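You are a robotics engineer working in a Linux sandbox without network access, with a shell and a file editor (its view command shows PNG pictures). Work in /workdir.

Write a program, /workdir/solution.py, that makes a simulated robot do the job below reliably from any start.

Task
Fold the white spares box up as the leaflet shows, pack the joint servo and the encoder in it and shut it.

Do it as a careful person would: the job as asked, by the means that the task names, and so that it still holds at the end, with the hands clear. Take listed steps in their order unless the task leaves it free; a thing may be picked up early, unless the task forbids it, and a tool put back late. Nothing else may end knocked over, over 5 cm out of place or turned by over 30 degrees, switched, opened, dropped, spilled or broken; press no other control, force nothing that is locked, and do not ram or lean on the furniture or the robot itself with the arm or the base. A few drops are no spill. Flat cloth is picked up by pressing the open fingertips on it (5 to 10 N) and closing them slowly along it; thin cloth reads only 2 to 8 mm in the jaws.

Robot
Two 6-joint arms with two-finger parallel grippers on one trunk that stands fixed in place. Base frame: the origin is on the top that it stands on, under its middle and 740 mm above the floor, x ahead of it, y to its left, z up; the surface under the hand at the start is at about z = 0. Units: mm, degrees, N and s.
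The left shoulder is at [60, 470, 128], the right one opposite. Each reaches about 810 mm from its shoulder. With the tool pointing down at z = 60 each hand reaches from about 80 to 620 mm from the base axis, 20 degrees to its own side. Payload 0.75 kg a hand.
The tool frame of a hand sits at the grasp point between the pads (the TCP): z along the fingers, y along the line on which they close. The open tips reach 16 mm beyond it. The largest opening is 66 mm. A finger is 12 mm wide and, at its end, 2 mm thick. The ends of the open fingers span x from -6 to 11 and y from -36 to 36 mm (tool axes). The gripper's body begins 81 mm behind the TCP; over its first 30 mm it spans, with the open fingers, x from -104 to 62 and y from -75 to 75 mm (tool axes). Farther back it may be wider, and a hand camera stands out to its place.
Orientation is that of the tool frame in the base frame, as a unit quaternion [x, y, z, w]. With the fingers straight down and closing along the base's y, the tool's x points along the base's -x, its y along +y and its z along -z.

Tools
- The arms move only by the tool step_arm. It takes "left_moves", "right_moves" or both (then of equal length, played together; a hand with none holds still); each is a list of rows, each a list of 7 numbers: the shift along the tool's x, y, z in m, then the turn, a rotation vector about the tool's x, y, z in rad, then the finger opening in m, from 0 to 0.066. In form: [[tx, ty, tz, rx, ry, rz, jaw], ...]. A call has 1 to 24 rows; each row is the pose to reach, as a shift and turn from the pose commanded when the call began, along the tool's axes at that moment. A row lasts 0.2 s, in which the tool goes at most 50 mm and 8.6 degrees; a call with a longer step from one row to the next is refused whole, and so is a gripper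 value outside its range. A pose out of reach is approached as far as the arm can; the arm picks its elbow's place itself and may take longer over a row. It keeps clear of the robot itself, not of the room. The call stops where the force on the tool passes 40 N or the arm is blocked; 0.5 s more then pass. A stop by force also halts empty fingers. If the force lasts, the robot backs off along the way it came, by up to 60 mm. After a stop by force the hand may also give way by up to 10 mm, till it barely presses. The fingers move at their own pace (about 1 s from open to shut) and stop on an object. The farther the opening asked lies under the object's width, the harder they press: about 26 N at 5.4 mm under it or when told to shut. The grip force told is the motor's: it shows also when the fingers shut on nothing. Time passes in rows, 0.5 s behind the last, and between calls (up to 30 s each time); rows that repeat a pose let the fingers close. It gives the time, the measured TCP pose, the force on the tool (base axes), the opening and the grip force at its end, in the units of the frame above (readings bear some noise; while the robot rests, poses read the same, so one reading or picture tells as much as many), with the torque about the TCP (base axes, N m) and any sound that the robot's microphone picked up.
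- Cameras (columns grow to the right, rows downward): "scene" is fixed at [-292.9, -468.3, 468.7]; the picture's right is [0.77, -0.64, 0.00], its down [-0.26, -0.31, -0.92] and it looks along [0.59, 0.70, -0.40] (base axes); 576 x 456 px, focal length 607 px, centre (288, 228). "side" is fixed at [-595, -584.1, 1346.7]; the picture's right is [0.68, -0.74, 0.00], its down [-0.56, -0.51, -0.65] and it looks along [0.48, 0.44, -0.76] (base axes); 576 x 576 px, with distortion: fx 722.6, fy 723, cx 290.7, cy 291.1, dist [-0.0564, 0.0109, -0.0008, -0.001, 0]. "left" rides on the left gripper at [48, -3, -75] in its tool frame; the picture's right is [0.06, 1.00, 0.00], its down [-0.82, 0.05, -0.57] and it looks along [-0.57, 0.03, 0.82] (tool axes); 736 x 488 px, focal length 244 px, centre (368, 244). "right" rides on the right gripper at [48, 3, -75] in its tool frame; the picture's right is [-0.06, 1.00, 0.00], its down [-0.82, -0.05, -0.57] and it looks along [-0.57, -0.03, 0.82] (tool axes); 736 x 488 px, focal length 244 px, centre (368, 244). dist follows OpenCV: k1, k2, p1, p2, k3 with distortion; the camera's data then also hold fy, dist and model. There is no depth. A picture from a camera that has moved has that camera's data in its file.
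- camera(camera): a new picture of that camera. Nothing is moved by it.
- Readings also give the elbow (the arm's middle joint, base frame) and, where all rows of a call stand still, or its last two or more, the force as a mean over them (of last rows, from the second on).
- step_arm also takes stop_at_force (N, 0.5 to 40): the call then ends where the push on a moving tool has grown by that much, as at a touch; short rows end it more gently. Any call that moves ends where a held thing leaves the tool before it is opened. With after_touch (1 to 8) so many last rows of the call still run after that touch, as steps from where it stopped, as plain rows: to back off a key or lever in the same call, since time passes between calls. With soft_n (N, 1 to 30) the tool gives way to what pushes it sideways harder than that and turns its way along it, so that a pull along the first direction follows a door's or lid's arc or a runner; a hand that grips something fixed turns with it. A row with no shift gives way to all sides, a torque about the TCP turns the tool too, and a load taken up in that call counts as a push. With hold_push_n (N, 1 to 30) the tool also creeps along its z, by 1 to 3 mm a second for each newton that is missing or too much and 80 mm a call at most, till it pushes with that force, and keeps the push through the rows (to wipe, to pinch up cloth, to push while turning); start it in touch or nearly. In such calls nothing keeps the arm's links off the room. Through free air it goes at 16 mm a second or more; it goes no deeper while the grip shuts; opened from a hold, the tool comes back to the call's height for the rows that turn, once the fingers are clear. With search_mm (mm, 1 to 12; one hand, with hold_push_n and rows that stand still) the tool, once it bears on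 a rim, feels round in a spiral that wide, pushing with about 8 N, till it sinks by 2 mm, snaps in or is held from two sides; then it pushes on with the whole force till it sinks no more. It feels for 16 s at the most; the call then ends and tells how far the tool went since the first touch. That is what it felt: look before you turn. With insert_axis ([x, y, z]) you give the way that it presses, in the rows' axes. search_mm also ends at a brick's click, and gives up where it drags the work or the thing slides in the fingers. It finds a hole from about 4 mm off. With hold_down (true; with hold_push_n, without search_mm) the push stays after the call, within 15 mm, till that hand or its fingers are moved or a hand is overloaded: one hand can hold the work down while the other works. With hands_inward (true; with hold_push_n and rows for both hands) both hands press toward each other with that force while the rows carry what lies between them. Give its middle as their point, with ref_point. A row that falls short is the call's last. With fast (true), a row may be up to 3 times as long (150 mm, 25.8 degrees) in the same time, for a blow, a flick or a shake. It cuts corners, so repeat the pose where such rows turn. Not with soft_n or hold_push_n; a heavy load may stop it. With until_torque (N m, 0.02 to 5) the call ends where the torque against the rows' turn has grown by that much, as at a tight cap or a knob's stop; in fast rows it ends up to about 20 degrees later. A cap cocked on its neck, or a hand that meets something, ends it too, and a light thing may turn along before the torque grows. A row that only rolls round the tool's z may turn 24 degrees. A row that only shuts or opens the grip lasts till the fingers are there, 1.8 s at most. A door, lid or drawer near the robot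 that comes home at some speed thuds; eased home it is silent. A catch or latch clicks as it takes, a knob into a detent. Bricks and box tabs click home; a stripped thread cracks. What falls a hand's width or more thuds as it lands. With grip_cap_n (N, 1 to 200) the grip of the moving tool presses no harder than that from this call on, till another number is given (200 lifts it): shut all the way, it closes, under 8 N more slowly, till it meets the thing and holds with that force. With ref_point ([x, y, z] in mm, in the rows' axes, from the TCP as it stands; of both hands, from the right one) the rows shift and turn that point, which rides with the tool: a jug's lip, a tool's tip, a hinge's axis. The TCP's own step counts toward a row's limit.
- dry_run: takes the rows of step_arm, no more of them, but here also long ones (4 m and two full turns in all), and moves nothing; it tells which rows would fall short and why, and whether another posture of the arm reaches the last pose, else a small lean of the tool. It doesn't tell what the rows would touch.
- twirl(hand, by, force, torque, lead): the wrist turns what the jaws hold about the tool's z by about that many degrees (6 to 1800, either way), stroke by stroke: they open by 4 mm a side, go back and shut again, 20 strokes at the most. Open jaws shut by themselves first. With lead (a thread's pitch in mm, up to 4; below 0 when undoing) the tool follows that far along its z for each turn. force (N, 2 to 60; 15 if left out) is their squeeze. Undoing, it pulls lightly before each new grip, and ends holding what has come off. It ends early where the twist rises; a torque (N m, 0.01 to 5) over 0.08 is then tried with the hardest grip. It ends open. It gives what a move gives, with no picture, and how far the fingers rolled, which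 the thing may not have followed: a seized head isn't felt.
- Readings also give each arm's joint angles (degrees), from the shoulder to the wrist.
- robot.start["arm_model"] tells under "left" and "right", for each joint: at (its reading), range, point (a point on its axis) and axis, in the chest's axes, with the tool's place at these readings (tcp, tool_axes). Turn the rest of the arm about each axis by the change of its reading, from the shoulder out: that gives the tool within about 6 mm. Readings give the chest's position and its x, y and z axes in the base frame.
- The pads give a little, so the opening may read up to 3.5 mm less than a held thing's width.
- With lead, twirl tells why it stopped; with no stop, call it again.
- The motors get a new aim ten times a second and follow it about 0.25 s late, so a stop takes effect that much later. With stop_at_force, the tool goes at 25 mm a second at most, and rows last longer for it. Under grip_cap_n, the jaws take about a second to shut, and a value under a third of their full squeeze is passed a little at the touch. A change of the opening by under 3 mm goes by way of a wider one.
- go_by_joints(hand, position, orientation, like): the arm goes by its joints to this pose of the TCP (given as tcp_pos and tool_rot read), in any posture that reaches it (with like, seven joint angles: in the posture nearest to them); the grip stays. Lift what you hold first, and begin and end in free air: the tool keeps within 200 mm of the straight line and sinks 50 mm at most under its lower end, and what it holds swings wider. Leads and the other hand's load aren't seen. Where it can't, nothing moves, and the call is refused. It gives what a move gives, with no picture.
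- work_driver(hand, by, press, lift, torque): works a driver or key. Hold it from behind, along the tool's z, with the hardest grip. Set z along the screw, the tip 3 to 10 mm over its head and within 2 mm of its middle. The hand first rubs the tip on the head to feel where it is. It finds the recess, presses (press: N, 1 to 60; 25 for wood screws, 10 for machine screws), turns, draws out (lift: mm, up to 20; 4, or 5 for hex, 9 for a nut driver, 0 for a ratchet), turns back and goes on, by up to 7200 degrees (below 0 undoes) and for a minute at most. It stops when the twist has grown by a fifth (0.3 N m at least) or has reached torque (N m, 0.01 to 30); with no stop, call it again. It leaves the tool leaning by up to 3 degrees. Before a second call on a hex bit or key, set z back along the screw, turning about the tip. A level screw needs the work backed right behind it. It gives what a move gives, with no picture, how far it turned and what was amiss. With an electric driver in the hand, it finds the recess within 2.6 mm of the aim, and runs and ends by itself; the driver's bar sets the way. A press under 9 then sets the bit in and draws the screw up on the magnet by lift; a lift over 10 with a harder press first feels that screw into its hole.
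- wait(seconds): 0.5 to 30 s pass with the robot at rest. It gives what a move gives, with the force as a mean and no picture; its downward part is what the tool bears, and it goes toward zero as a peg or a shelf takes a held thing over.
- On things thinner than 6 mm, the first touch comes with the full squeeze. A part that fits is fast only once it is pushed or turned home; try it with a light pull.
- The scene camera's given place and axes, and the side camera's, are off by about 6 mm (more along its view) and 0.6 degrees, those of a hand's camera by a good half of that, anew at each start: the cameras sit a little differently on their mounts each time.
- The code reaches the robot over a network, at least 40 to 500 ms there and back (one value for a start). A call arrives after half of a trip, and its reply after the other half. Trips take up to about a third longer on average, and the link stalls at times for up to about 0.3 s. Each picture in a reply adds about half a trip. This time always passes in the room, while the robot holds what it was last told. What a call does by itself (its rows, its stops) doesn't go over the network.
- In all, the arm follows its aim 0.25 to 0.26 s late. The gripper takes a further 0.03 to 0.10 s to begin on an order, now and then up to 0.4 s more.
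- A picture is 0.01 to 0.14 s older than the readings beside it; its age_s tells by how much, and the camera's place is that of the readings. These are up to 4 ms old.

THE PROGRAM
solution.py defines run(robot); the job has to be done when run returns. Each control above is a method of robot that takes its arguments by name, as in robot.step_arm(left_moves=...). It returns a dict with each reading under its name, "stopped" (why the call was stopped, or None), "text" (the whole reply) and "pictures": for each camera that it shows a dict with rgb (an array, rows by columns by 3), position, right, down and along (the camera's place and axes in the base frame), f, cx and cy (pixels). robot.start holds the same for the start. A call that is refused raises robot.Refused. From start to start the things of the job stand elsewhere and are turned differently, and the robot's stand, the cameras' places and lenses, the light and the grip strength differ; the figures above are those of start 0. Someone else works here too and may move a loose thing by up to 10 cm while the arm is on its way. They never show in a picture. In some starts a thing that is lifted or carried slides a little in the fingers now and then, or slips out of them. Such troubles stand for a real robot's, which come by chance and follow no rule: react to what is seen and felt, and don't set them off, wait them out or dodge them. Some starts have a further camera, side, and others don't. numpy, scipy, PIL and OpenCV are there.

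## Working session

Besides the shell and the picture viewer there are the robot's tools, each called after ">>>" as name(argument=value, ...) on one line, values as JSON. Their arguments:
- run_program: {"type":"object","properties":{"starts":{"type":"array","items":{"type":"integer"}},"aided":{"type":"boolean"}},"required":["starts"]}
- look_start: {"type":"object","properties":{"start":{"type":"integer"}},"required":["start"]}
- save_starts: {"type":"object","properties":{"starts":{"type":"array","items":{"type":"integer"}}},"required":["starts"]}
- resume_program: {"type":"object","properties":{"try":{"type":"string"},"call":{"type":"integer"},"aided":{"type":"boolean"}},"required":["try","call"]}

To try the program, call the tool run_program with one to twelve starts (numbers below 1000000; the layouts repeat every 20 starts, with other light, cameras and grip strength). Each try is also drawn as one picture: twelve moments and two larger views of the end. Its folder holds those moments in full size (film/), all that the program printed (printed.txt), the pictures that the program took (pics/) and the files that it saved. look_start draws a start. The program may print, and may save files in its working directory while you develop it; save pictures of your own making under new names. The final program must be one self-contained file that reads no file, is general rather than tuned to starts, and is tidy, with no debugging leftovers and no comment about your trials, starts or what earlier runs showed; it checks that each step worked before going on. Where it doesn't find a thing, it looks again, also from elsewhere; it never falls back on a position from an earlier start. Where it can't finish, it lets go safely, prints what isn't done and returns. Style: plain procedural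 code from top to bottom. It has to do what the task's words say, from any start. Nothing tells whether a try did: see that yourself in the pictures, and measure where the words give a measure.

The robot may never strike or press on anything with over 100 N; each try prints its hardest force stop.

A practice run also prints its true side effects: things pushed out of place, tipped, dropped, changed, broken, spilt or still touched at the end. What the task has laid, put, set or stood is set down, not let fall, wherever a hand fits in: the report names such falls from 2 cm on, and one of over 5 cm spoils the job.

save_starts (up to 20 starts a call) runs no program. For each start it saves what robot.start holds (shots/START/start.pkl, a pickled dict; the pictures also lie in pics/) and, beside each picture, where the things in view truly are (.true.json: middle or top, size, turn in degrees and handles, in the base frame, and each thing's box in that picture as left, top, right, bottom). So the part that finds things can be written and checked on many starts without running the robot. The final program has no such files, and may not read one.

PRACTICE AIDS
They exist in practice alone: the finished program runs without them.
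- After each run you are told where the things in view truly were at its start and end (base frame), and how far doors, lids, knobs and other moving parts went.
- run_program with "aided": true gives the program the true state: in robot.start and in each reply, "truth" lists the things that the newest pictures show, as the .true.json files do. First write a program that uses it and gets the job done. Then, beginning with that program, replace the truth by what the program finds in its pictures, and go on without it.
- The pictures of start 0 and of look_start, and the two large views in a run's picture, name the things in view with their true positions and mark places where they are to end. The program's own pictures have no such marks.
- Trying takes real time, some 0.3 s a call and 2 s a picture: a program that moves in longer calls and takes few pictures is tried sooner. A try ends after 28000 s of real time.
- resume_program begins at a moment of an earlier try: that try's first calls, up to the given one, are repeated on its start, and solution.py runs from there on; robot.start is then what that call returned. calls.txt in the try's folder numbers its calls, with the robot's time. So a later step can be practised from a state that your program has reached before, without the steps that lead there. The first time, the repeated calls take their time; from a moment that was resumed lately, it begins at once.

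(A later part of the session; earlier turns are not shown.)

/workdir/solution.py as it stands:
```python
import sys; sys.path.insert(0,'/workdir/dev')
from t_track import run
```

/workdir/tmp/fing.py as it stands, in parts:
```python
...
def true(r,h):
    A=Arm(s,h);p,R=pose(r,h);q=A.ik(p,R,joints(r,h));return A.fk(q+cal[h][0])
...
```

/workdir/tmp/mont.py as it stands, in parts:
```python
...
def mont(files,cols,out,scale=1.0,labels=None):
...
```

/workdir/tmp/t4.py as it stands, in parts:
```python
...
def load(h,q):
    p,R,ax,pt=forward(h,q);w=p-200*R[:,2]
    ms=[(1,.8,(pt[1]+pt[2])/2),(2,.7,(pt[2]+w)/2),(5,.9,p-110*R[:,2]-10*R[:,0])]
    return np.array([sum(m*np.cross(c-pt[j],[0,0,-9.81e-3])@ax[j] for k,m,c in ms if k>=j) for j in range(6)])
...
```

```bash
cd /workdir; cat dev/motion.py; cat dev/task.py; cat dev/harness.py
```

```text
import numpy as np
from scipy.spatial.transform import Rotation as Rot

HANDS = ("left", "right")
X, Y, Z = np.eye(3)
DOWN = np.diag([-1.0, 1.0, -1.0])
TIP = np.array([3.0, 0.0, 16.0])
USED = [0, 1, 3, 4, 5, 6]
STICTION = np.array([0.22, 0.9, 0.42, 0.15, 0.25, 0.15])
SAG = np.array([0.0, 0.9, 0.3, 0.0, 0.0, 0.0])

arms = {}
box = {}
state = {}


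def turn(axis, degrees):
    x, y, z = axis
    c, s = np.cos(np.radians(degrees)), np.sin(np.radians(degrees))
    return c * np.eye(3) + s * np.array([[0, -z, y], [z, 0, -x], [-y, x, 0]]) + (1 - c) * np.outer(axis, axis)


def from_vector(v):
    n = np.linalg.norm(v)
    return np.eye(3) if n < 1e-12 else turn(v / n, np.degrees(n))


def to_vector(R):
    return Rot.from_matrix(R).as_rotvec()


def forward(hand, q):
    arm = arms[hand]
    R, t, axes, points = np.eye(3), np.zeros(3), [], []
    for axis, point, angle in zip(arm["axes"], arm["points"], q - arm["at"]):
        axes.append(R @ axis)
        points.append(R @ point + t)
        Q = turn(axis, angle)
        t, R = t + R @ (point - Q @ point), R @ Q
    return R @ arm["tcp"] + t, R @ arm["tool"], np.array(axes), np.array(points)


def inverse(hand, p, R, q):
    q = np.array(q, float)
    for _ in range(40):
        here, Q, axes, points = forward(hand, q)
        miss = np.r_[p - here, 200 * to_vector(R @ Q.T)]
        if np.linalg.norm(miss) < 0.01:
            break
        J = np.c_[np.cross(axes, here - points), 200 * axes].T
        step = np.degrees(np.linalg.solve(J.T @ J + 9 * np.eye(6), J.T @ miss))
        q += step * min(1.0, 20 / abs(step).max())
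    return q


def note(reply):
    for hand in HANDS:
        arm = arms[hand]
        p, R = np.array(reply[hand + "_tcp_pos"]), Rot.from_quat(reply[hand + "_tool_rot"]).as_matrix()
        arm["read"] = p, R
        arm["q"] = inverse(hand, p, R, np.array(reply[hand + "_joint angles"])[USED])
        arm["width"] = reply[hand + "_grip_width"]
        arm["force"] = np.array(reply[hand + "_wrist_force"])
    return reply


def set_up_arms(start):
    chest, chest_axes = np.array(start["chest position"]), np.array(start["chest axes"])
    for hand in HANDS:
        m = start["arm_model"][hand]
        axes = np.array(m["axis"])[USED] @ chest_axes
        arms[hand] = dict(
            at=np.array(m["at"])[USED], limits=np.array(m["range"])[USED],
            axes=axes / np.linalg.norm(axes, axis=1)[:, None],
            points=np.array(m["point"])[USED] @ chest_axes + chest,
            tcp=np.array(m["tcp"]) @ chest_axes + chest,
            tool=Rot.from_matrix((np.array(m["tool_axes"]) @ chest_axes).T).as_matrix(),
            offset=np.zeros(6), mount=np.zeros(6), jaw=66.0, sag=SAG.copy(), stiction=STICTION.copy())
    note(start)
    for arm in arms.values():
        arm["sent"] = arm["read"]


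def tip_pose(hand, q=None):
    p, R = forward(hand, (arms[hand]["q"] if q is None else q) + arms[hand]["offset"])[:2]
    return p + R @ TIP, R


def anchor(robot, hand):
    arm = arms[hand]
    p, R = arm["read"]
    r = note(robot.go_by_joints(hand=hand, position=list(p), orientation=list(Rot.from_matrix(R).as_quat())))
    arm["sent"] = p, R
    arm["aim"] = inverse(hand, p, R, arm["q"])
    return r


def posture(yaw=0, x=0, y=0):
    """Fingers down, turned by yaw about the vertical, the wrist leaning toward +x and +y by so many degrees."""
    return from_vector(np.radians([-y, x, 0.0])) @ turn(Z, yaw) @ DOWN


def at(x, y, z, R, jaw=0, speed=100):
    return box["p"] + box["R"] @ np.array([x, y, z], float), box["R"] @ R, jaw, speed


class Trouble(Exception):
    pass


def solve(hand, tip, R, near):
    """The joint readings that put the fingertips there, or None if the arm can't."""
    arm = arms[hand]
    q = inverse(hand, tip - R @ TIP, R, near + arm["offset"]) - arm["offset"]
    within = (q > arm["limits"][:, 0] + 1).all() and (q < arm["limits"][:, 1] - 1).all()
    return q if within and np.linalg.norm(tip_pose(hand, q)[0] - tip) < 0.5 else None


def glide(robot, free=False, **paths):
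    options = {k: paths.pop(k) for k in list(paths) if k not in HANDS}
    legs = max(len(path) for path in paths.values())
    poses = {hand: [] for hand in paths}
    last = {hand: tip_pose(hand, arms[hand]["aim"]) + (arms[hand]["jaw"],) for hand in paths}
    for leg in range(legs):
        goals = {hand: path[min(leg, len(path) - 1)] for hand, path in paths.items()}
        count = 1
        for hand, (p, R, jaw, speed) in goals.items():
            count = max(count, np.linalg.norm(p - last[hand][0]) / (0.2 * speed),
                        np.degrees(np.linalg.norm(to_vector(R @ last[hand][1].T))) / 7,
                        abs(jaw - last[hand][2]) / 16)
        count = int(np.ceil(count - 0.01))
        for hand, (p, R, jaw, _) in goals.items():
            p0, R0, jaw0 = last[hand]
            swing = to_vector(R @ R0.T)
            for s in np.arange(1, count + 1) / count:
                poses[hand].append((p0 + s * (p - p0), from_vector(s * swing) @ R0, jaw0 + s * (jaw - jaw0)))
            last[hand] = p, R, jaw
    commands, ends = {hand: [] for hand in paths}, {}
    for hand in paths:
        arm = arms[hand]
        q, trend = arm["aim"], np.zeros(6)
        for tip, R, jaw in poses[hand]:
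            before, q = q, solve(hand, tip, R, q)
            if q is None:
                raise Trouble(f"the {hand} hand can't reach {tip.round()}")
            trend = np.clip(trend + (q - before) / 0.15, -1, 1)
            commands[hand].append(forward(hand, q - arm["sag"] + arm["stiction"] * trend)[:2] + (jaw,))
        commands[hand] += [commands[hand][-1], forward(hand, q - arm["sag"])[:2] + (jaw,)]
        ends[hand] = dict(aim=q, jaw=jaw, trend=trend)
    total = len(next(iter(commands.values())))
    for part in np.array_split(np.arange(total), -(-total // 24)):
        rows = {}
        for hand in paths:
            p0, R0 = arms[hand]["sent"]
            rows[hand + "_moves"] = [[*map(float, (p - p0) @ R0 / 1000), *map(float, to_vector(R0.T @ R)), float(jaw) / 1000]
                                     for p, R, jaw in (commands[hand][k] for k in part)]
            arms[hand]["sent"] = commands[hand][part[-1]][:2]
        reply = note(robot.step_arm(**rows, **options))
        if reply["stopped"]:
            raise Trouble("stopped: " + str(reply["stopped"]))
    for hand in paths:
        arm = arms[hand]
        arm.update(ends[hand])
        if free:
            miss = np.clip(arm["q"] - arm["aim"], -0.6, 0.6) * abs(arm["trend"])
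            arm["sag"] = arm["sag"] + 0.25 * miss * [0.3, 1, 1, 0.3, 0.3, 0.3]
            arm["stiction"] = np.clip(arm["stiction"] - 0.12 * miss * arm["trend"], 0.5 * STICTION, 1.6 * STICTION)
    return reply
from vision import *

SIDE = {"left": 1, "right": -1}
WORK_PLACE, WORK_YAW = np.array([205.0, 45.0, 0.0]), 0.0


def parked(hand):
    return np.array([260.0, 310.0 * SIDE[hand], 210.0]), posture(), 66, 200


def look_pose(hand, target, R, distance=170):
    tip = target - distance * R[:, 2]
    tip[0] = np.clip(tip[0], 170, 310)
    return tip, R, 66, 200


def survey(robot, hand, shots):
    views = []
    for along, yaw, lean_x, lean_y in shots:
        s = SIDE[hand]
        target = box["p"] + box["R"] @ [0, along, 0]
        glide(robot, free=True, **{hand: [look_pose(hand, target, posture(s * yaw, lean_x, s * lean_y))]})
        view = photograph(robot, hand)
        if match_blank(view, box["p"], box["yaw"]):
            views.append(view)
    return views


def calibrate_on_blank(robot):
    score, place, yaw = find_blank([make_view(name, p) for name, p in robot.start["pictures"].items()])
    set_box(place, yaw)
    views = []
    glide(robot, free=True, left=[parked("left")], right=[parked("right")])
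    for hand, places in (("left", (120, 60, 0, -40, 40)), ("right", (-60, -90, -40, -100, -20))):
        shots = zip(places, (-75, -35, 0, 40, 80), (0, 20, -20, 10, -10), (25, 5, 15, 30, 10))
        views += survey(robot, hand, shots)
        glide(robot, free=True, **{hand: [parked(hand)]})
    state["groups"] = [views]
    print("calibrated", len(views), calibrate(state["groups"]), box["p"], box["yaw"])


def in_box(p):
    return (p - box["p"]) @ box["R"]


def drag(robot, place, yaw):
    spots = {"left": (0, 170), "right": (0, -110)}
    R = {hand: posture(0, 0, 25 * SIDE[hand]) for hand in HANDS}

    def both(z, speed, shift=None):
        return {hand: [at(*(np.array(spots[hand]) + (shift[hand] if shift else 0)), z, R[hand], 0, speed)] for hand in HANDS}

    glide(robot, free=True, **both(60, 200))
    glide(robot, free=True, **both(12, 80))
    glide(robot, **both(CARD - 6, 30))
    robot.say('pressed', *HANDS)
    set_box([*place[:2], box["p"][2]], yaw)
    glide(robot, **both(CARD - 6, 60))
    robot.say('dragged', *HANDS)
    lag = {hand: spots[hand] - in_box(tip_pose(hand)[0])[:2] for hand in HANDS}
    glide(robot, **both(CARD - 6, 30, lag))
    robot.say('dragged', *HANDS)
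    spots = {hand: in_box(tip_pose(hand)[0])[:2] for hand in HANDS}
    glide(robot, **both(CARD - 6, 30))
    glide(robot, **both(60, 80))
import pickle,time,numpy as np,os,copy
np.set_printoptions(precision=1,suppress=True,linewidth=200)
SHORT={'right side':'RS','left side':'LS','right front ear':'RFE','left front ear':'LFE','right back ear':'RBE','left back ear':'LBE','front wall':'FW','wall top':'WT','inner wall':'IW','back wall':'BW','lid':'LID','lid flap':'FL','right lid wing':'RW','left lid wing':'LW'}
class Rec:
    def __init__(s,robot,M,n0=0):
        s.robot=robot;s.start=robot.start;s.Refused=robot.Refused;s.n=n0;s.M=M;s.t0=time.time();s.truth=robot.start.get('truth',[]);s.t=robot.start.get('t',0);s.log=[]
    def __getattr__(s,name):
        f=getattr(s.robot,name)
        def call(*a,**k):
            r=f(*a,**k);s.n+=1;s.t=r.get('t',s.t)
            if r.get('truth'): s.truth=r['truth']
            for key in r:
                if 'sound' in key or 'heard' in key or 'micro' in key: print('   call',s.n,key,r[key])
            if name=='camera':
                os.makedirs('cams',exist_ok=True)
                pickle.dump(dict(name=k.get('camera'),pic=r['pictures'][k.get('camera')],truth=r.get('truth'),state=s.snapshot()),open(f'cams/{s.n:04d}.pkl','wb'))
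            s.log.append((s.n,name,k,{a:b for a,b in r.items() if a not in('pictures','text')}))
            return r
        return call
    def snapshot(s): return {k:getattr(s.M,k) for k in('arms','box','state')}
    def check(s,name):
        pickle.dump(s.snapshot(),open(f'ck_{s.n}.pkl','wb'));print(f'== checkpoint {name}: call {s.n}, t {s.t}, real {time.time()-s.t0:.0f}')
    def load(s,run,n):
        import glob
        d=pickle.load(open(glob.glob(f'/workdir/runs/{run}*/ck_{n}.pkl')[0],'rb'))
        for k,v in d.items(): getattr(s.M,k).clear();getattr(s.M,k).update(v)
        s.n=n
    def angles(s):
        o=[]
        for t in s.truth:
            n=t['name'].replace('white spares box ','')
            if n in SHORT and abs(t['now'])>=1: o.append(f"{SHORT[n]}={t['now']:.0f}")
            if n=='white spares box': o.insert(0,f"box{[int(v) for v in t['centre']]},{t['yaw']:.0f},t{t['tilt']}")
        return ' '.join(o)
    def say(s,label,*hands):
        M=s.M;o=''
        for h in hands:
            p=(M.tip_pose(h)[0]-M.box['p'])@M.box['R'];a=(M.tip_pose(h,M.arms[h]['aim'])[0]-M.box['p'])@M.box['R']
            o+=f" {h[0]}{p} err{p-a} F{(M.arms[h]['force']@M.box['R']).round(0)} w{M.arms[h]['width']}"
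        print(f'[{s.n}] {label}{o} | {s.angles()}')
    def dump(s): pickle.dump(s.log,open('log.pkl','wb'))
```

```bash
cd /workdir; cat dev/vision.py
```

```text
import cv2
import numpy as np
from scipy.ndimage import map_coordinates
from scipy.optimize import least_squares
from motion import *

CARD = 3.0


def mirrored(half):
    return half + [(-x, y) for x, y in half[::-1]]


def paired(name, parent, point, axis, outline):
    flip = np.array([-1, 1])
    return {"right " + name: (parent.replace("*", "right"), point, axis, outline),
            "left " + name: (parent.replace("*", "left"), point * flip, axis * -flip, (outline * flip)[::-1])}


# Each panel: its parent, a point on its crease, the crease's direction and its outline as it lies flat.
PANELS = {
    "floor": (None, None, None, mirrored([(76.5, -83.1), (76.5, 80.1)])),
    **paired("side", "floor", (76.5, 0), (0, -1), [(76.5, -79.7), (125.4, -79.7), (125.4, 76.7), (76.5, 76.7)]),
    **paired("front ear", "* side", (0, -79.7), (-1, 0), [(79.8, -79.7), (79.8, -139.6), (113.3, -139.6), (123.5, -119.6), (123.5, -79.7)]),
    **paired("back ear", "* side", (0, 76.7), (1, 0), [(79.7, 76.7), (123.3, 76.7), (123.3, 113), (113.7, 133), (79.7, 133)]),
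    "front wall": ("floor", (0, -83.1), (-1, 0), mirrored([(78, -132.1), (78, -83.1)])),
    "wall top": ("front wall", (0, -132.1), (-1, 0), mirrored([(74, -139.1), (74, -132.1)])),
    "inner wall": ("wall top", (0, -139.1), (-1, 0), mirrored([(24, -185.9), (25.5, -188.9), (58, -188.9), (59.5, -185.9), (70.8, -185.9), (73.6, -139.1)])),
    "back wall": ("floor", (0, 80.1), (1, 0), mirrored([(76.4, 80.1), (76.4, 128.8)])),
    "lid": ("back wall", (0, 128.8), (1, 0), mirrored([(72, 128.8), (72, 281.7)])),
    **paired("lid wing", "lid", (72, 0), (0, -1), [(72, 135.1), (81.2, 137.5), (91.6, 145.6), (101.5, 158.9), (112.5, 179.5), (112.5, 258.8), (72, 274.3)]),
    "lid flap": ("lid", (0, 281.7), (1, 0), mirrored([(66.9, 281.7), (55.1, 321.5)])),
}
SLOT = np.array([(23.6, -78.8), (23.6, -74.3), (60.4, -74.3), (60.4, -78.8)])


def panel_frames(angles):
    frames = {"floor": (np.eye(3), np.zeros(3))}
    for name, (parent, point, axis, _) in list(PANELS.items())[1:]:
        R, t = frames[parent]
        pivot, Q = np.array([*point, CARD / 2]), turn(np.array([*axis, 0.0]), angles.get(name, 0))
        frames[name] = R @ Q, t + R @ (pivot - Q @ pivot)
    return frames


def inside(polygon, points):
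    a, b = polygon[:, None], np.roll(polygon, -1, 0)[:, None]
    x, y = points[:, 0], points[:, 1]
    crossing = (a[..., 1] > y) != (b[..., 1] > y)
    return (crossing & (x < a[..., 0] + (y - a[..., 1]) * (b[..., 0] - a[..., 0]) / (b[..., 1] - a[..., 1] + 1e-12))).sum(0) % 2 == 1


def cut_edges(spacing=4.0):
    """Points along the cut edges of the flat blank, with their outward normals and their panels."""
    outlines = [(name, np.array(panel[3], float)) for name, panel in PANELS.items()]
    found = []
    for name, outline in outlines + [("floor", SLOT), ("floor", (SLOT * [-1, 1])[::-1])]:
        for a, b in zip(outline, np.roll(outline, -1, 0)):
            length = np.linalg.norm(b - a)
            normal = np.array([b[1] - a[1], a[0] - b[0]]) / length
            count = int((length - 2) // spacing)
            for s in (np.arange(count) + 0.5) / max(count, 1):
                p = a + (b - a) * s
                if not any(inside(o, (p + normal * 0.7)[None])[0] for n, o in outlines if n != name):
                    found.append((name, [*p, CARD], [*normal, 0]))
    return [np.array(column) for column in zip(*found)]


EDGE_PANEL, EDGE_POINT, EDGE_NORMAL = cut_edges()


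def make_view(name, picture):
    axes = Rot.from_matrix(np.array([picture["right"], picture["down"], picture["along"]]).T).as_matrix()
    view = dict(name=name, rgb=np.asarray(picture["rgb"]), p=np.array(picture["position"], float), R=axes,
                f=np.array([picture["f"], picture.get("fy", picture["f"])]),
                centre=np.array([picture["cx"], picture["cy"]]) - 0.5, k1=picture.get("dist", [0])[0])
    if name in HANDS:
        view["q"] = arms[name]["q"].copy()
    return view


def camera_pose(view, offset=None, mount=None):
    if view["name"] not in HANDS:
        return view["p"], view["R"]
    arm = arms[view["name"]]
    offset, mount = (arm["offset"], arm["mount"]) if offset is None else (offset, mount)
    if "on tool" not in view:
        p, R = forward(view["name"], view["q"])[:2]
        view["on tool"] = (view["p"] - p) @ R, R.T @ view["R"]
    p, R = forward(view["name"], view["q"] + offset)[:2]
    return p + R @ (view["on tool"][0] + mount[:3]), R @ from_vector(np.radians(mount[3:])) @ view["on tool"][1]


def project(view, pose, points):
    local = (points - pose[0]) @ pose[1]
    plane = local[..., :2] / np.maximum(local[..., 2:], 1e-3)
    plane = plane * (1 + view["k1"] * np.minimum((plane ** 2).sum(-1, keepdims=True), 1))
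    pixels = view["centre"] + view["f"] * plane
    height, width = view["rgb"].shape[:2]
    seen = (local[..., 2] > 15) & (pixels > 2).all(-1) & (pixels < [width - 3, height - 3]).all(-1)
    return pixels, seen


def table_grid(cell, low=(-200, -500), high=(700, 700)):
    xs, ys = np.meshgrid(np.arange(low[0], high[0], cell), np.arange(low[1], high[1], cell), indexing="ij")
    return np.stack([xs, ys, np.zeros(xs.shape)], -1).astype(float)


def card_evidence(view):
    """Per pixel +1 for the colour of card, -1 for that of the table and 0 for anything else."""
    rgb = cv2.GaussianBlur(view["rgb"].astype(np.float32), (0, 0), 1.0) + 4
    tint, light = np.log(rgb[..., 1] / rgb[..., 0]), rgb[..., 1]
    pixels, seen = project(view, camera_pose(view), table_grid(8, (50, -250), (450, 400)))
    u, v = pixels[seen].round().astype(int).T
    if len(u) < 100:
        return np.zeros(light.shape, np.float32)
    lit = light[v, u] > 0.5 * np.percentile(light[v, u], 90)
    low, high = np.percentile(tint[v, u][lit], [8, 85])
    if high - low < 0.08:
        return np.zeros(light.shape, np.float32)
    table_light = np.median(light[v, u][lit & (tint[v, u] > (low + high) / 2)])
    card = (tint < (low + high) / 2) & (tint > low - 0.5 * (high - low)) & (light > 0.8 * table_light)
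    table = (tint > (low + high) / 2) & (light > 0.55 * table_light)
    return card.astype(np.float32) - table


def find_blank(views, near=None):
    """Slides and turns the blank's outline over the table till it fits the pictures best: score, place, yaw."""
    cell, reach = 5, 68
    grid = table_grid(cell)
    votes = np.zeros(grid.shape[:2], np.float32)
    for view in views:
        pixels, seen = project(view, camera_pose(view), grid)
        pixels = np.where(seen[..., None], pixels, -9).astype(np.float32)
        votes += cv2.remap(card_evidence(view), pixels[..., 0], pixels[..., 1], cv2.INTER_LINEAR)
    votes = np.pad(np.clip(votes, -1, 1), reach)
    yaws, too_far = range(-180, 180, 3), 0
    if near:
        yaws = near[1] + np.arange(-9, 9.1, 1.5)
        too_far = np.linalg.norm(grid - near[0], axis=-1) > 45
    best = -np.inf, None, None
    for yaw in yaws:
        shape = np.zeros((2 * reach + 1,) * 2, np.uint8)
        for panel in PANELS.values():
            corners = np.array(panel[3]) @ turn(Z, yaw)[:2, :2].T / cell + reach
            cv2.fillPoly(shape, [np.round(corners[:, ::-1] * 16).astype(np.int32)], 1, shift=4)
        shape = cv2.morphologyEx(shape, cv2.MORPH_CLOSE, np.ones((3, 3)))
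        rim = cv2.dilate(shape, np.ones((9, 9))) - shape
        pattern = np.float32(shape - 0.7 * cv2.erode(shape, np.ones((9, 9))) - 1.0 * rim)
        score = cv2.matchTemplate(votes, pattern, cv2.TM_CCORR) / abs(pattern).sum() - too_far
        i, j = np.unravel_index(score.argmax(), score.shape)
        if score[i, j] > best[0]:
            best = score[i, j], grid[i, j], float(yaw)
    return best


def robot_mask(view):
    """Marks the black parts of the robot, which hide the work."""
    if "mask" not in view:
        light = cv2.GaussianBlur(view["rgb"].astype(np.float32), (0, 0), 1.0)[..., 1]
        dark = (light < 0.42 * np.percentile(light, 92)).astype(np.uint8)
        view["mask"] = cv2.dilate(cv2.morphologyEx(dark, cv2.MORPH_OPEN, np.ones((11, 11))), np.ones((9, 9)))
    return view["mask"]


def seek_edges(view, pose, points, normals, reach):
    """Looks across each cut edge for the step from card to something darker."""
    if "red" not in view:
        view["red"] = np.log(cv2.GaussianBlur(view["rgb"][..., 0].astype(np.float32), (0, 0), 0.7) + 20)
    pixels, seen = project(view, pose, points)
    along = project(view, pose, points + np.cross(normals, Z))[0] - pixels
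    across = along[:, ::-1] * [1, -1] / (np.linalg.norm(along, axis=1)[:, None] + 1e-9)
    across *= np.sign((across * (project(view, pose, points + normals)[0] - pixels)).sum(1))[:, None]
    steps = np.arange(-reach - 1, reach + 1.01, 0.5)
    line = (pixels[:, None] + across[:, None] * steps[:, None]).T[::-1]
    profile = map_coordinates(view["red"], line, order=1, mode="nearest").T
    hidden = map_coordinates(robot_mask(view), line, order=0, cval=1).T[:, 1:-1]
    drop = (profile[:, :-2] - profile[:, 2:]) * (hidden == 0)
    i, j = np.arange(len(drop)), np.clip(drop.argmax(1), 1, drop.shape[1] - 2)
    before, peak, after = drop[i, j - 1], drop[i, j], drop[i, j + 1]
    shift = steps[j + 1] + np.clip(0.25 * (before - after) / np.minimum(before - 2 * peak + after, -1e-6), -0.5, 0.5)
    good = seen & (peak > 0.035)
    return points[good], (pixels + across * shift[:, None])[good], across[good]


def edge_misses(view, pose, matches):
    points, pixels, across = matches
    return ((project(view, pose, points)[0] - pixels) * across).sum(1)


def seen_from_box(pose, place, yaw):
    R = turn(Z, yaw)
    return (pose[0] - place) @ R, R.T @ pose[1]


def match_blank(view, place, yaw):
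    """Draws the blank's outline onto its edges in one picture; tells whether they agree."""
    _, place, yaw = find_blank([view], (place, yaw))
    p, R = seen_from_box(camera_pose(view), place, yaw)

    def moved(x):
        swing = from_vector(x[3:] / 200)
        return swing @ (p - pivot) + pivot + x[:3], swing @ R

    pivot, x = p * [1, 1, 0], np.zeros(6)
    for reach in (14, 9, 6, 4, 3, 2):
        matches = seek_edges(view, moved(x), EDGE_POINT, EDGE_NORMAL, reach)
        if len(matches[0]) < 50:
            return False
        x = least_squares(lambda x: np.r_[edge_misses(view, moved(x), matches), 0.05 * x], x,
                          loss="cauchy", f_scale=max(0.5, reach / 5)).x
    misses = abs(edge_misses(view, moved(x), matches))
    view["matches"] = [part[misses < 1] for part in matches]
    p, R = moved(x)
    heading = camera_pose(view)[1] @ R.T
    view["blank yaw"] = np.degrees(np.arctan2(heading[1, 0], heading[0, 0]))
    view["blank place"] = (camera_pose(view)[0] - heading @ p) * [1, 1, 0]
    return (misses < 1).sum() >= 60 and np.median(misses) < 0.35


def calibrate(groups):
    """Finds the joints' offsets, the cameras' mounts and the blank's pose in each group of pictures."""
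    spread = np.r_[np.tile([0.4, 0.4, 0.4, 2, 2, 2, 5, 5, 5, 0.4, 0.4, 0.4], 2), 1.0]

    def misses(x):
        found = [0.7 * x[:25] / spread]
        for group, (px, py, yaw) in zip(groups, x[25:].reshape(-1, 3)):
            for view in group:
                own = x[12 * HANDS.index(view["name"]):][:12]
                pose = seen_from_box(camera_pose(view, own[:6], own[6:]), np.array([px, py, x[24]]), yaw)
                found.append(edge_misses(view, pose, view["matches"]) * 0.5)
        return np.concatenate(found)

    first = [arms[hand][key] for hand in HANDS for key in ("offset", "mount")] + [[0]]
    first += [[*group[-1]["blank place"][:2], group[-1]["blank yaw"]] for group in groups]
    fit = least_squares(misses, np.concatenate(first), loss="soft_l1", f_scale=1.0, x_scale="jac")
    for k, hand in enumerate(HANDS):
        arms[hand].update(offset=fit.x[12 * k:12 * k + 6], mount=fit.x[12 * k + 6:12 * k + 12])
    set_box(np.array([*fit.x[-3:-1], fit.x[24]]), fit.x[-1])
    return 2 * np.sqrt(np.mean(fit.fun[25:] ** 2))


def set_box(place, yaw):
    box.update(p=np.array(place, float), yaw=yaw, R=turn(Z, yaw))


def photograph(robot, name):
    return make_view(name, robot.camera(camera=name)["pictures"][name])
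```

View /workdir/start0/pics/000_scene.png

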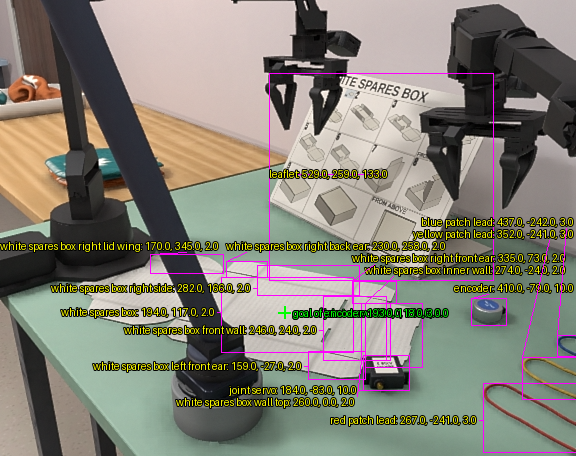

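View /workdir/start0/pics/000_side.png

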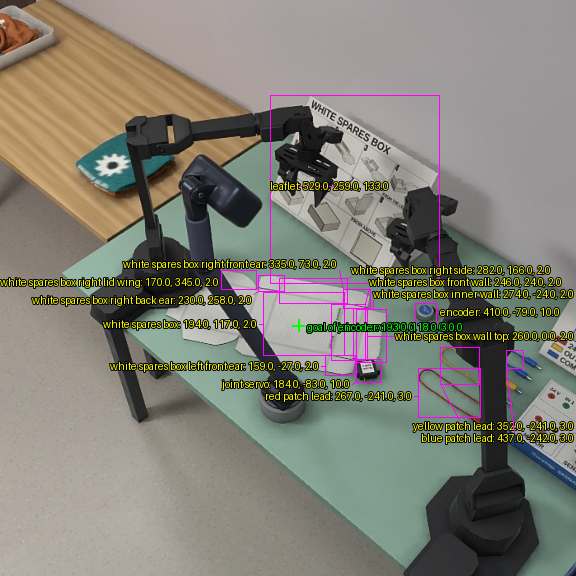

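```bash
cd /workdir; cat tmp/t4.py; cat tmp/mont.py; ls runs; ls runs/007*; python -c "
import json
for t in json.load(open('shots/11/pics/'+[f for f in __import__('os').listdir('shots/11/pics') if 'side.true' in f][0])): print(t)" | head -50
```

```text
import sys,pickle,glob;sys.path.insert(0,'dev')
from motion import *
np.set_printoptions(precision=2,suppress=True,linewidth=200)
def load(h,q):
    p,R,ax,pt=forward(h,q);w=p-200*R[:,2]
    ms=[(1,.8,(pt[1]+pt[2])/2),(2,.7,(pt[2]+w)/2),(5,.9,p-110*R[:,2]-10*R[:,0])]
    return np.array([sum(m*np.cross(c-pt[j],[0,0,-9.81e-3])@ax[j] for k,m,c in ms if k>=j) for j in range(6)])
for f in sorted(glob.glob('runs/*/track.pkl')):
    A,out=pickle.load(open(f,'rb'));arms.update(A)
    for H in HANDS:
        o=[x for x in out if x[0]==H];G=np.array([load(H,x[1]) for x in o]);T=np.array([x[3] for x in o]);E=np.array([x[4] for x in o]);st=o[0][5]
        print(f[5:16],H,len(o),'g',G.mean(0),G.std(0))
        for j in range(6):
            m=abs(T[:,j])>.9;g=G[m,j]-G[:,j].mean();B=np.c_[np.ones(m.sum()),g,-T[m,j],-T[m,j]*g];y=E[m,j]-st[j]*T[m,j]
            c=np.linalg.solve(B.T@B+1e-3*np.eye(4),B.T@y);print('   ',j,c,(y-B@c).std().round(2),end='' if j%3<2 else '\n')
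import sys,cv2,numpy as np
def mont(files,cols,out,scale=1.0,labels=None):
    ims=[cv2.imread(f) if isinstance(f,str) else f for f in files]
    ims=[cv2.resize(i,None,fx=scale,fy=scale,interpolation=cv2.INTER_AREA if scale<1 else cv2.INTER_CUBIC) for i in ims]
    h=max(i.shape[0] for i in ims);w=max(i.shape[1] for i in ims)
    rows=(len(ims)+cols-1)//cols
    M=np.zeros((rows*h,cols*w,3),np.uint8)
    for k,i in enumerate(ims):
        r,c=divmod(k,cols)
        M[r*h:r*h+i.shape[0],c*w:c*w+i.shape[1]]=i
        t=labels[k] if labels else (files[k].split('/')[-1] if isinstance(files[k],str) else str(k))
        cv2.putText(M,str(t),(c*w+3,r*h+14),0,0.5,(0,0,255),1)
    cv2.imwrite(out,M)
if __name__=='__main__':
    mont(sys.argv[4:],int(sys.argv[2]),sys.argv[1],float(sys.argv[3]))
002_start0
003_start13
004_start13
005_start9
006_start11
007_start11
008_start11
008_start14
008_start8
calls.txt
cams
ck_44.pkl
ck_47.pkl
ck_58.pkl
film
film.png
log.pkl
pics
printed.txt
solution.py
time_s
things
```

```bash
cd /workdir; ls runs/002_start0/pics runs/002_start0/ runs/007_start11/film runs/007_start11/things| head -80; ls shots/11/pics; python - <<'E'
import json,glob
f=glob.glob('shots/11/pics/*side*true.json')[0]
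d=json.load(open(f))
for t in (d if isinstance(d,list) else d.get('things',d)): print(t)
E
```

```text
runs/002_start0/:
calls.txt
film
film.png
pics
printed.txt
solution.py

runs/002_start0/pics:
000_left.json
000_left.png
000_right.json
000_right.png
000_scene.json
000_scene.png
000_side.json
000_side.png
002_left.json
002_left.png
005_left.json
005_left.png
007_left.json
007_left.png
009_left.json
009_left.png
012_left.json
012_left.png
014_left.json
014_left.png
017_left.json
017_left.png
022_left.json
022_left.png
024_left.json
024_left.png
027_left.json
027_left.png
029_left.json
029_left.png

runs/007_start11/film:
00_0s.png
01_12s.png
02_19s.png
03_33s.png
04_47s.png
05_59s.png
06_66s.png
07_79s.png
08_92s.png
09_103s.png
10_109s.png
11_124s.png
000_left.json
000_left.png
000_left.true.json
000_right.json
000_right.png
000_right.true.json
000_scene.json
000_scene.png
000_scene.true.json
000_side.json
000_side.png
000_side.true.json
{'name': 'white spares box', 'centre': [225.0, 24.0, 2.0], 'size': [153.0, 163.0, 3.0], 'yaw': 18.0, 'tilt': 0, 'foot_top_z': [0.0, 3.0], 'box': [228, 276, 315, 359]}
{'name': 'joint servo', 'centre': [158.0, -214.0, 10.0], 'size': [54.0, 50.0, 20.0], 'yaw': -31.0, 'tilt': 0, 'foot_top_z': [0.0, 20.0], 'box': [340, 228, 369, 255]}
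{'name': 'white spares box inside', 'top': [225.0, 25.0, 3.0], 'size': [126.0, 126.0], 'yaw': 18.0}
{'name': 'encoder', 'centre': [461.0, -129.0, 10.0], 'size': [42.0, 48.0, 20.0], 'yaw': -26.0, 'tilt': 0, 'foot_top_z': [0.0, 20.0]}
{'name': 'white spares box right side', 'centre': [322.0, 55.0, 2.0], 'moves': 'turns', 'axis': [0.3, -0.95, 0.0], 'pivot': [298.0, 47.0, 2.0], 'now': -0.0, 'shut_open': [90.0, 0.0], 'box': [203, 274, 240, 322]}
{'name': 'white spares box right front ear', 'centre': [354.0, -48.0, 2.0], 'handles': [[357.0, -71.0, 2.0]], 'moves': 'turns', 'axis': [-0.95, -0.3, 0.0], 'pivot': [346.0, -20.0, 2.0], 'now': -0.0, 'shut_open': [90.0, 0.0], 'box': [217, 251, 244, 277]}
{'name': 'white spares box right back ear', 'centre': [289.0, 155.0, 2.0], 'handles': [[279.0, 174.0, 2.0]], 'moves': 'turns', 'axis': [0.95, 0.3, 0.0], 'pivot': [298.0, 129.0, 2.0], 'now': 0.0, 'shut_open': [90.0, 0.0]}
{'name': 'white spares box front wall', 'centre': [258.0, -77.0, 2.0], 'moves': 'turns', 'axis': [-0.95, -0.3, 0.0], 'pivot': [250.0, -54.0, 2.0], 'now': -0.0, 'shut_open': [90.0, 0.0], 'box': [240, 256, 320, 288]}
{'name': 'white spares box wall top', 'centre': [266.0, -104.0, 2.0], 'moves': 'turns', 'axis': [-0.95, -0.3, 0.0], 'pivot': [265.0, -101.0, 2.0], 'now': -0.0, 'shut_open': [90.0, 0.0], 'box': [247, 255, 318, 268]}
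{'name': 'white spares box back wall', 'centre': [193.0, 125.0, 2.0], 'moves': 'turns', 'axis': [0.95, 0.3, 0.0], 'pivot': [200.0, 102.0, 2.0], 'now': -0.0, 'shut_open': [90.0, 0.0], 'box': [229, 347, 301, 382]}
{'name': 'white spares box inner wall', 'centre': [275.0, -130.0, 2.0], 'handles': [[280.0, -145.0, 2.0]], 'moves': 'turns', 'axis': [-0.95, -0.3, 0.0], 'pivot': [267.0, -107.0, 2.0], 'now': 0.0, 'shut_open': [90.0, 0.0], 'box': [248, 237, 320, 265]}
{'name': 'leaflet', 'centre': [607.0, 26.0, 133.0], 'size': [420.0, 193.0, 265.0], 'yaw': -90.0, 'tilt': 0, 'foot_top_z': [0.0, 265.0], 'box': [-4, 75, 181, 338]}
{'name': 'red patch lead', 'centre': [317.0, -291.0, 3.0], 'corners': [[303.0, -227.0, 2.0], [297.0, -368.0, 6.0], [337.0, -368.0, 6.0], [333.0, -226.0, 2.0]], 'top_z': 6.0, 'box': [281, 166, 327, 216]}
{'name': 'white spares box left side', 'centre': [129.0, -7.0, 2.0], 'moves': 'turns', 'axis': [-0.3, 0.95, 0.0], 'pivot': [152.0, 1.0, 2.0], 'now': -0.0, 'shut_open': [90.0, 0.0], 'box': [301, 289, 339, 361]}
{'name': 'white spares box right lid wing', 'centre': [248.0, 252.0, 2.0], 'handles': [[258.0, 267.0, 2.0]], 'moves': 'turns', 'axis': [0.3, -0.95, 0.0], 'pivot': [231.0, 243.0, 2.0], 'now': 0.0, 'shut_open': [90.0, 0.0], 'box': [176, 405, 187, 435]}
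{'name': 'white spares box left front ear', 'centre': [162.0, -109.0, 2.0], 'handles': [[178.0, -128.0, 2.0]], 'moves': 'turns', 'axis': [-0.95, -0.3, 0.0], 'pivot': [152.0, -82.0, 2.0], 'now': -0.0, 'shut_open': [90.0, 0.0], 'box': [316, 265, 341, 293]}ls: cannot access 'runs/007_start11/things': No such file or directory
```

```bash
cd /workdir; python - <<'E'
import cv2,glob,sys
sys.path.insert(0,'tmp')
from mont import mont
mont(sorted(glob.glob('runs/002_start0/pics/0[0-2]*_left.png')),4,'tmp/m1.png',0.5)
E
```

```text
(no output)
```

View /workdir/tmp/m1.png

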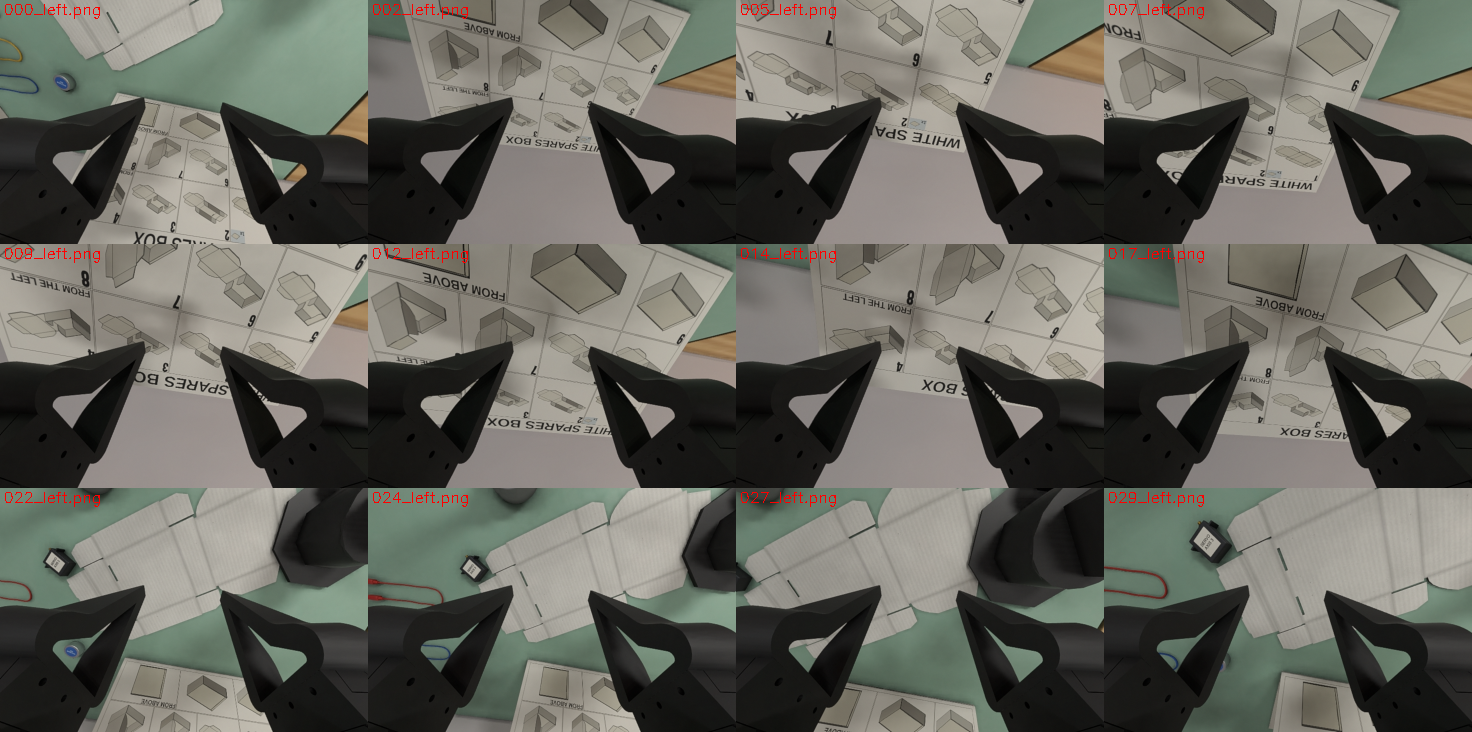

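```bash
cd /workdir; python tmp/t4.py; cat dev/t_track.py; cat runs/007_start11/solution.py; cat runs/007_start11/printed.txt
```

```text
008_start11 left 36 g [0.   5.94 3.6  0.09 0.11 0.  ] [0.   1.3  0.16 0.13 0.15 0.01]
    0 [0.01 0.   0.17 0.  ] 0.1    1 [1.12 0.19 1.04 0.11] 0.17    2 [ 0.3  -0.2   0.59 -0.04] 0.2
    3 [ 0.06  1.12  0.08 -0.14] 0.14    4 [ 0.13  0.34  0.21 -0.23] 0.16    5 [-0.    0.41  0.1   0.5 ] 0.21
008_start11 right 32 g [0.   8.04 3.94 0.08 0.31 0.02] [0.   0.84 0.16 0.18 0.15 0.02]
    0 [0.   0.   0.17 0.  ] 0.09    1 [1.51 0.14 1.35 0.16] 0.14    2 [0.43 0.38 0.48 0.5 ] 0.33
    3 [-0.01  0.34  0.16  0.05] 0.2    4 [0.1  0.22 0.26 0.4 ] 0.25    5 [ 0.03 -1.16  0.21  0.67] 0.25
008_start14 left 36 g [0.   5.94 3.6  0.09 0.11 0.  ] [0.   1.3  0.16 0.13 0.15 0.01]
    0 [-0.01  0.    0.18  0.  ] 0.07    1 [1.1  0.17 1.09 0.1 ] 0.13    2 [ 0.37 -0.05  0.5  -0.36] 0.17
    3 [-0.01  0.65  0.1   0.26] 0.13    4 [ 0.1  -0.    0.2   0.05] 0.17    5 [0.   2.09 0.14 1.76] 0.16
008_start14 right 32 g [0.   8.04 3.94 0.08 0.31 0.02] [0.   0.84 0.16 0.18 0.15 0.02]
    0 [-0.02  0.    0.16  0.  ] 0.08    1 [1.57 0.23 1.22 0.06] 0.19    2 [ 0.23  0.02  0.46 -0.  ] 0.42
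    3 [ 0.07  0.71  0.22 -0.31] 0.17    4 [0.17 0.24 0.22 0.06] 0.29    5 [-0.06  1.78  0.15  1.88] 0.23
008_start8/ left 36 g [0.   5.94 3.6  0.09 0.11 0.  ] [0.   1.3  0.16 0.13 0.15 0.01]
    0 [-0.   0.   0.2  0. ] 0.1    1 [1.1  0.13 1.14 0.11] 0.14    2 [0.45 0.5  0.57 0.03] 0.18
    3 [0.03 0.67 0.14 0.07] 0.13    4 [0.05 0.32 0.21 0.03] 0.16    5 [ 0.01 -1.59  0.18  2.47] 0.17
008_start8/ right 32 g [0.   8.04 3.94 0.08 0.31 0.02] [0.   0.84 0.16 0.18 0.15 0.02]
    0 [0.01 0.   0.16 0.  ] 0.08    1 [1.48 0.05 1.29 0.1 ] 0.17    2 [ 0.5   0.94  0.42 -0.39] 0.35
    3 [ 0.02  0.45  0.11 -0.12] 0.17    4 [ 0.05 -0.08  0.14 -0.06] 0.24    5 [ 0.04  0.22  0.11 -2.01] 0.2
import motion as M, pickle
from motion import *
from harness import Rec
def run(robot):
    set_up_arms(robot.start)
    box.update(p=np.array([205.,45,0]),R=np.eye(3))
    for h in HANDS: anchor(robot,h)
    rng=np.random.default_rng(1);out=[]
    park={'left':at(50,280,200,posture(),0,200),'right':at(50,-370,200,posture(),0,200)}
    glide(robot,**{h:[park[h]] for h in HANDS})
    for h,s in (('left',1),('right',-1)):
        for k in range(9):
            p=np.array([rng.uniform(-60,120),rng.uniform(-120,120),rng.uniform(90,130)]);R=posture(rng.uniform(-90,90),rng.uniform(-25,15),s*rng.uniform(-5,40))
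            for j in range(4):
                pp=p if j==0 else p+rng.normal(0,15,3)
                q0=arms[h]['aim']
                try: glide(robot,**{h:[at(*pp,R,0,200 if j==0 else 50)]})
                except Trouble as e: break
                a=arms[h];out.append((h,a['aim'],q0,a['trend'],a['q']-a['aim']+a['sag'],a['stiction']))
        glide(robot,**{h:[park[h]]})
    pickle.dump((arms,out),open('track.pkl','wb'))
import sys; sys.path.insert(0,'/workdir/dev')
import task as M
from task import *
from harness import Rec
def run(robot):
    robot=Rec(robot,M); robot.load('006',34)
    drag(robot,WORK_PLACE,WORK_YAW)
    glide(robot,free=True,right=[parked('right')])
    g=survey(robot,'left',[(60,0,0,10)])
    state['groups'].append(g);print(len(g),calibrate(state['groups']),box['p'],box['yaw']);robot.say('placed')
    robot.check('placed')
    RL=posture(90,25,10); RR=posture(0,-10,-30)
    glide(robot,free=True,left=[at(140,30,80,RL,0,200)],right=[at(-10,-50,80,RR,0,200)])
    glide(robot,free=True,left=[at(140,30,12,RL)],right=[at(-10,-50,12,RR)]); robot.say('near','left','right')
    glide(robot,left=[at(138,30,-3,RL,0,30)],right=[at(-10,-50,-7,RR,0,30)]); robot.say('down','left','right')
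    robot.check('held')
    for xx in (130,125,120):
        glide(robot,left=[at(xx,30,-2,RL,0,30)]); robot.say('in','left','right')
    for a,r in ((5,43),(10,43),(20,43),(40,42),(60,42),(80,42),(95,42)):
        glide(robot,left=[at(77+r*np.cos(np.radians(a)),30,r*np.sin(np.radians(a)),RL,0,40)]); robot.say(f'arc{a}','left')
    robot.camera(camera='right');robot.say('pic')
    robot.check('up')
    glide(robot,left=[at(130,30,70,RL,0,40)]); robot.say('released','left')
    robot.wait(seconds=10); robot.say('waited')
    robot.dump()
[37] pressed l[  0.5 168.1   2.9] err[ 0.5 -1.9  5.9] F[-0.  9. 13.] w0.0 r[   0.6 -108.4    4.2] err[0.6 1.6 7.2] F[-4. -3.  5.] w0.3 | box[222, 36, 2],15,t0
[38] dragged l[  0.  164.8   2.7] err[ 0.  -5.2  5.7] F[-5. -4.  6.] w0.0 r[   5.2 -107.5    3.5] err[5.2 2.5 6.5] F[4. 0. 3.] w0.3 | box[213, 42, 2],5,t0
[39] dragged l[  0.9 170.2   3.1] err[ 0.9 -5.1  6.1] F[-1. -6.  6.] w0.0 r[  -0.4 -109.     3.5] err[4.8 3.6 6.5] F[3. 3. 3.] w0.3 | box[211, 43, 2],5,t0
1 0.3539493219891199 [216.6  44.2   1.3] 4.3836183792110965
[44] placed | box[211, 43, 2],5,t0
== checkpoint placed: call 44, t 83.9, real 32
[46] near l[139.5  31.3   7.1] err[-0.5  1.3 -4.9] F[ 3. -3. -0.] w0.0 r[-10.  -50.6  11.5] err[ 0.  -0.6 -0.5] F[0. 1. 1.] w0.0 | box[211, 43, 2],5,t0
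[47] down l[138.9  30.8   2.2] err[0.9 0.8 5.2] F[0. 2. 9.] w0.0 r[ -7.3 -45.9   4.2] err[ 2.7  4.1 11.2] F[-2. -9.  8.] w0.0 | box[213, 47, 2],5,t0
== checkpoint held: call 47, t 95.4, real 46
[48] in l[139.   30.9   2.3] err[9.  0.9 4.3] F[ 5. -0.  6.] w0.0 r[ -7.2 -45.9   4.2] err[ 2.8  4.1 11.2] F[-2. -8.  8.] w0.0 | box[213, 47, 2],5,t0
[49] in l[136.1  31.5   2.2] err[11.1  1.5  4.2] F[7. 1. 6.] w0.0 r[ -7.2 -45.9   4.2] err[ 2.8  4.1 11.2] F[-2. -7.  8.] w0.0 | box[213, 47, 2],5,t0
[50] in l[131.   31.9   2.1] err[11.   1.9  4.1] F[11. -2.  5.] w0.0 r[ -7.2 -45.8   4.2] err[ 2.8  4.2 11.2] F[-3. -6.  8.] w0.0 | box[213, 47, 2],5,t0
[51] arc5 l[125.2  31.6   2.2] err[ 5.4  1.6 -1.6] F[ 3.  0. -0.] w0.0 | box[211, 48, 2],6,t0
[52] arc10 l[123.4  32.6   2.7] err[ 4.1  2.6 -4.7] F[ 6. -4. -1.] w0.0 | box[210, 48, 2],7,t0
[53] arc20 l[117.3  31.5   7.2] err[-0.1  1.5 -7.5] F[ 6. -7. -2.] w0.0 | box[209, 49, 2],7,t0
[54] arc40 l[107.8  31.3  19.9] err[-1.4  1.3 -7.1] F[-2.  1. -2.] w0.0 | box[209, 49, 2],7,t0
[55] arc60 l[97.7 29.1 28.3] err[-0.3 -0.9 -8.1] F[ 6. -6. -1.] w0.0 | box[209, 49, 2],7,t0
[56] arc80 l[83.8 30.7 34.8] err[-0.5  0.7 -6.5] F[ 5. -5. -2.] w0.0 | box[209, 49, 2],7,t0
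[57] arc95 l[73.1 30.7 35.9] err[-0.2  0.7 -6. ] F[ 4. -5. -1.] w0.0 | box[209, 49, 2],7,t0
[58] pic | box[209, 49, 2],7,t0
== checkpoint up: call 58, t 110.1, real 77
[59] released l[130.   32.   68.1] err[-0.   2.  -1.9] F[-8.  9. -2.] w0.0 | box[209, 49, 2],7,t0
[60] waited | box[209, 49, 2],7,t0
```

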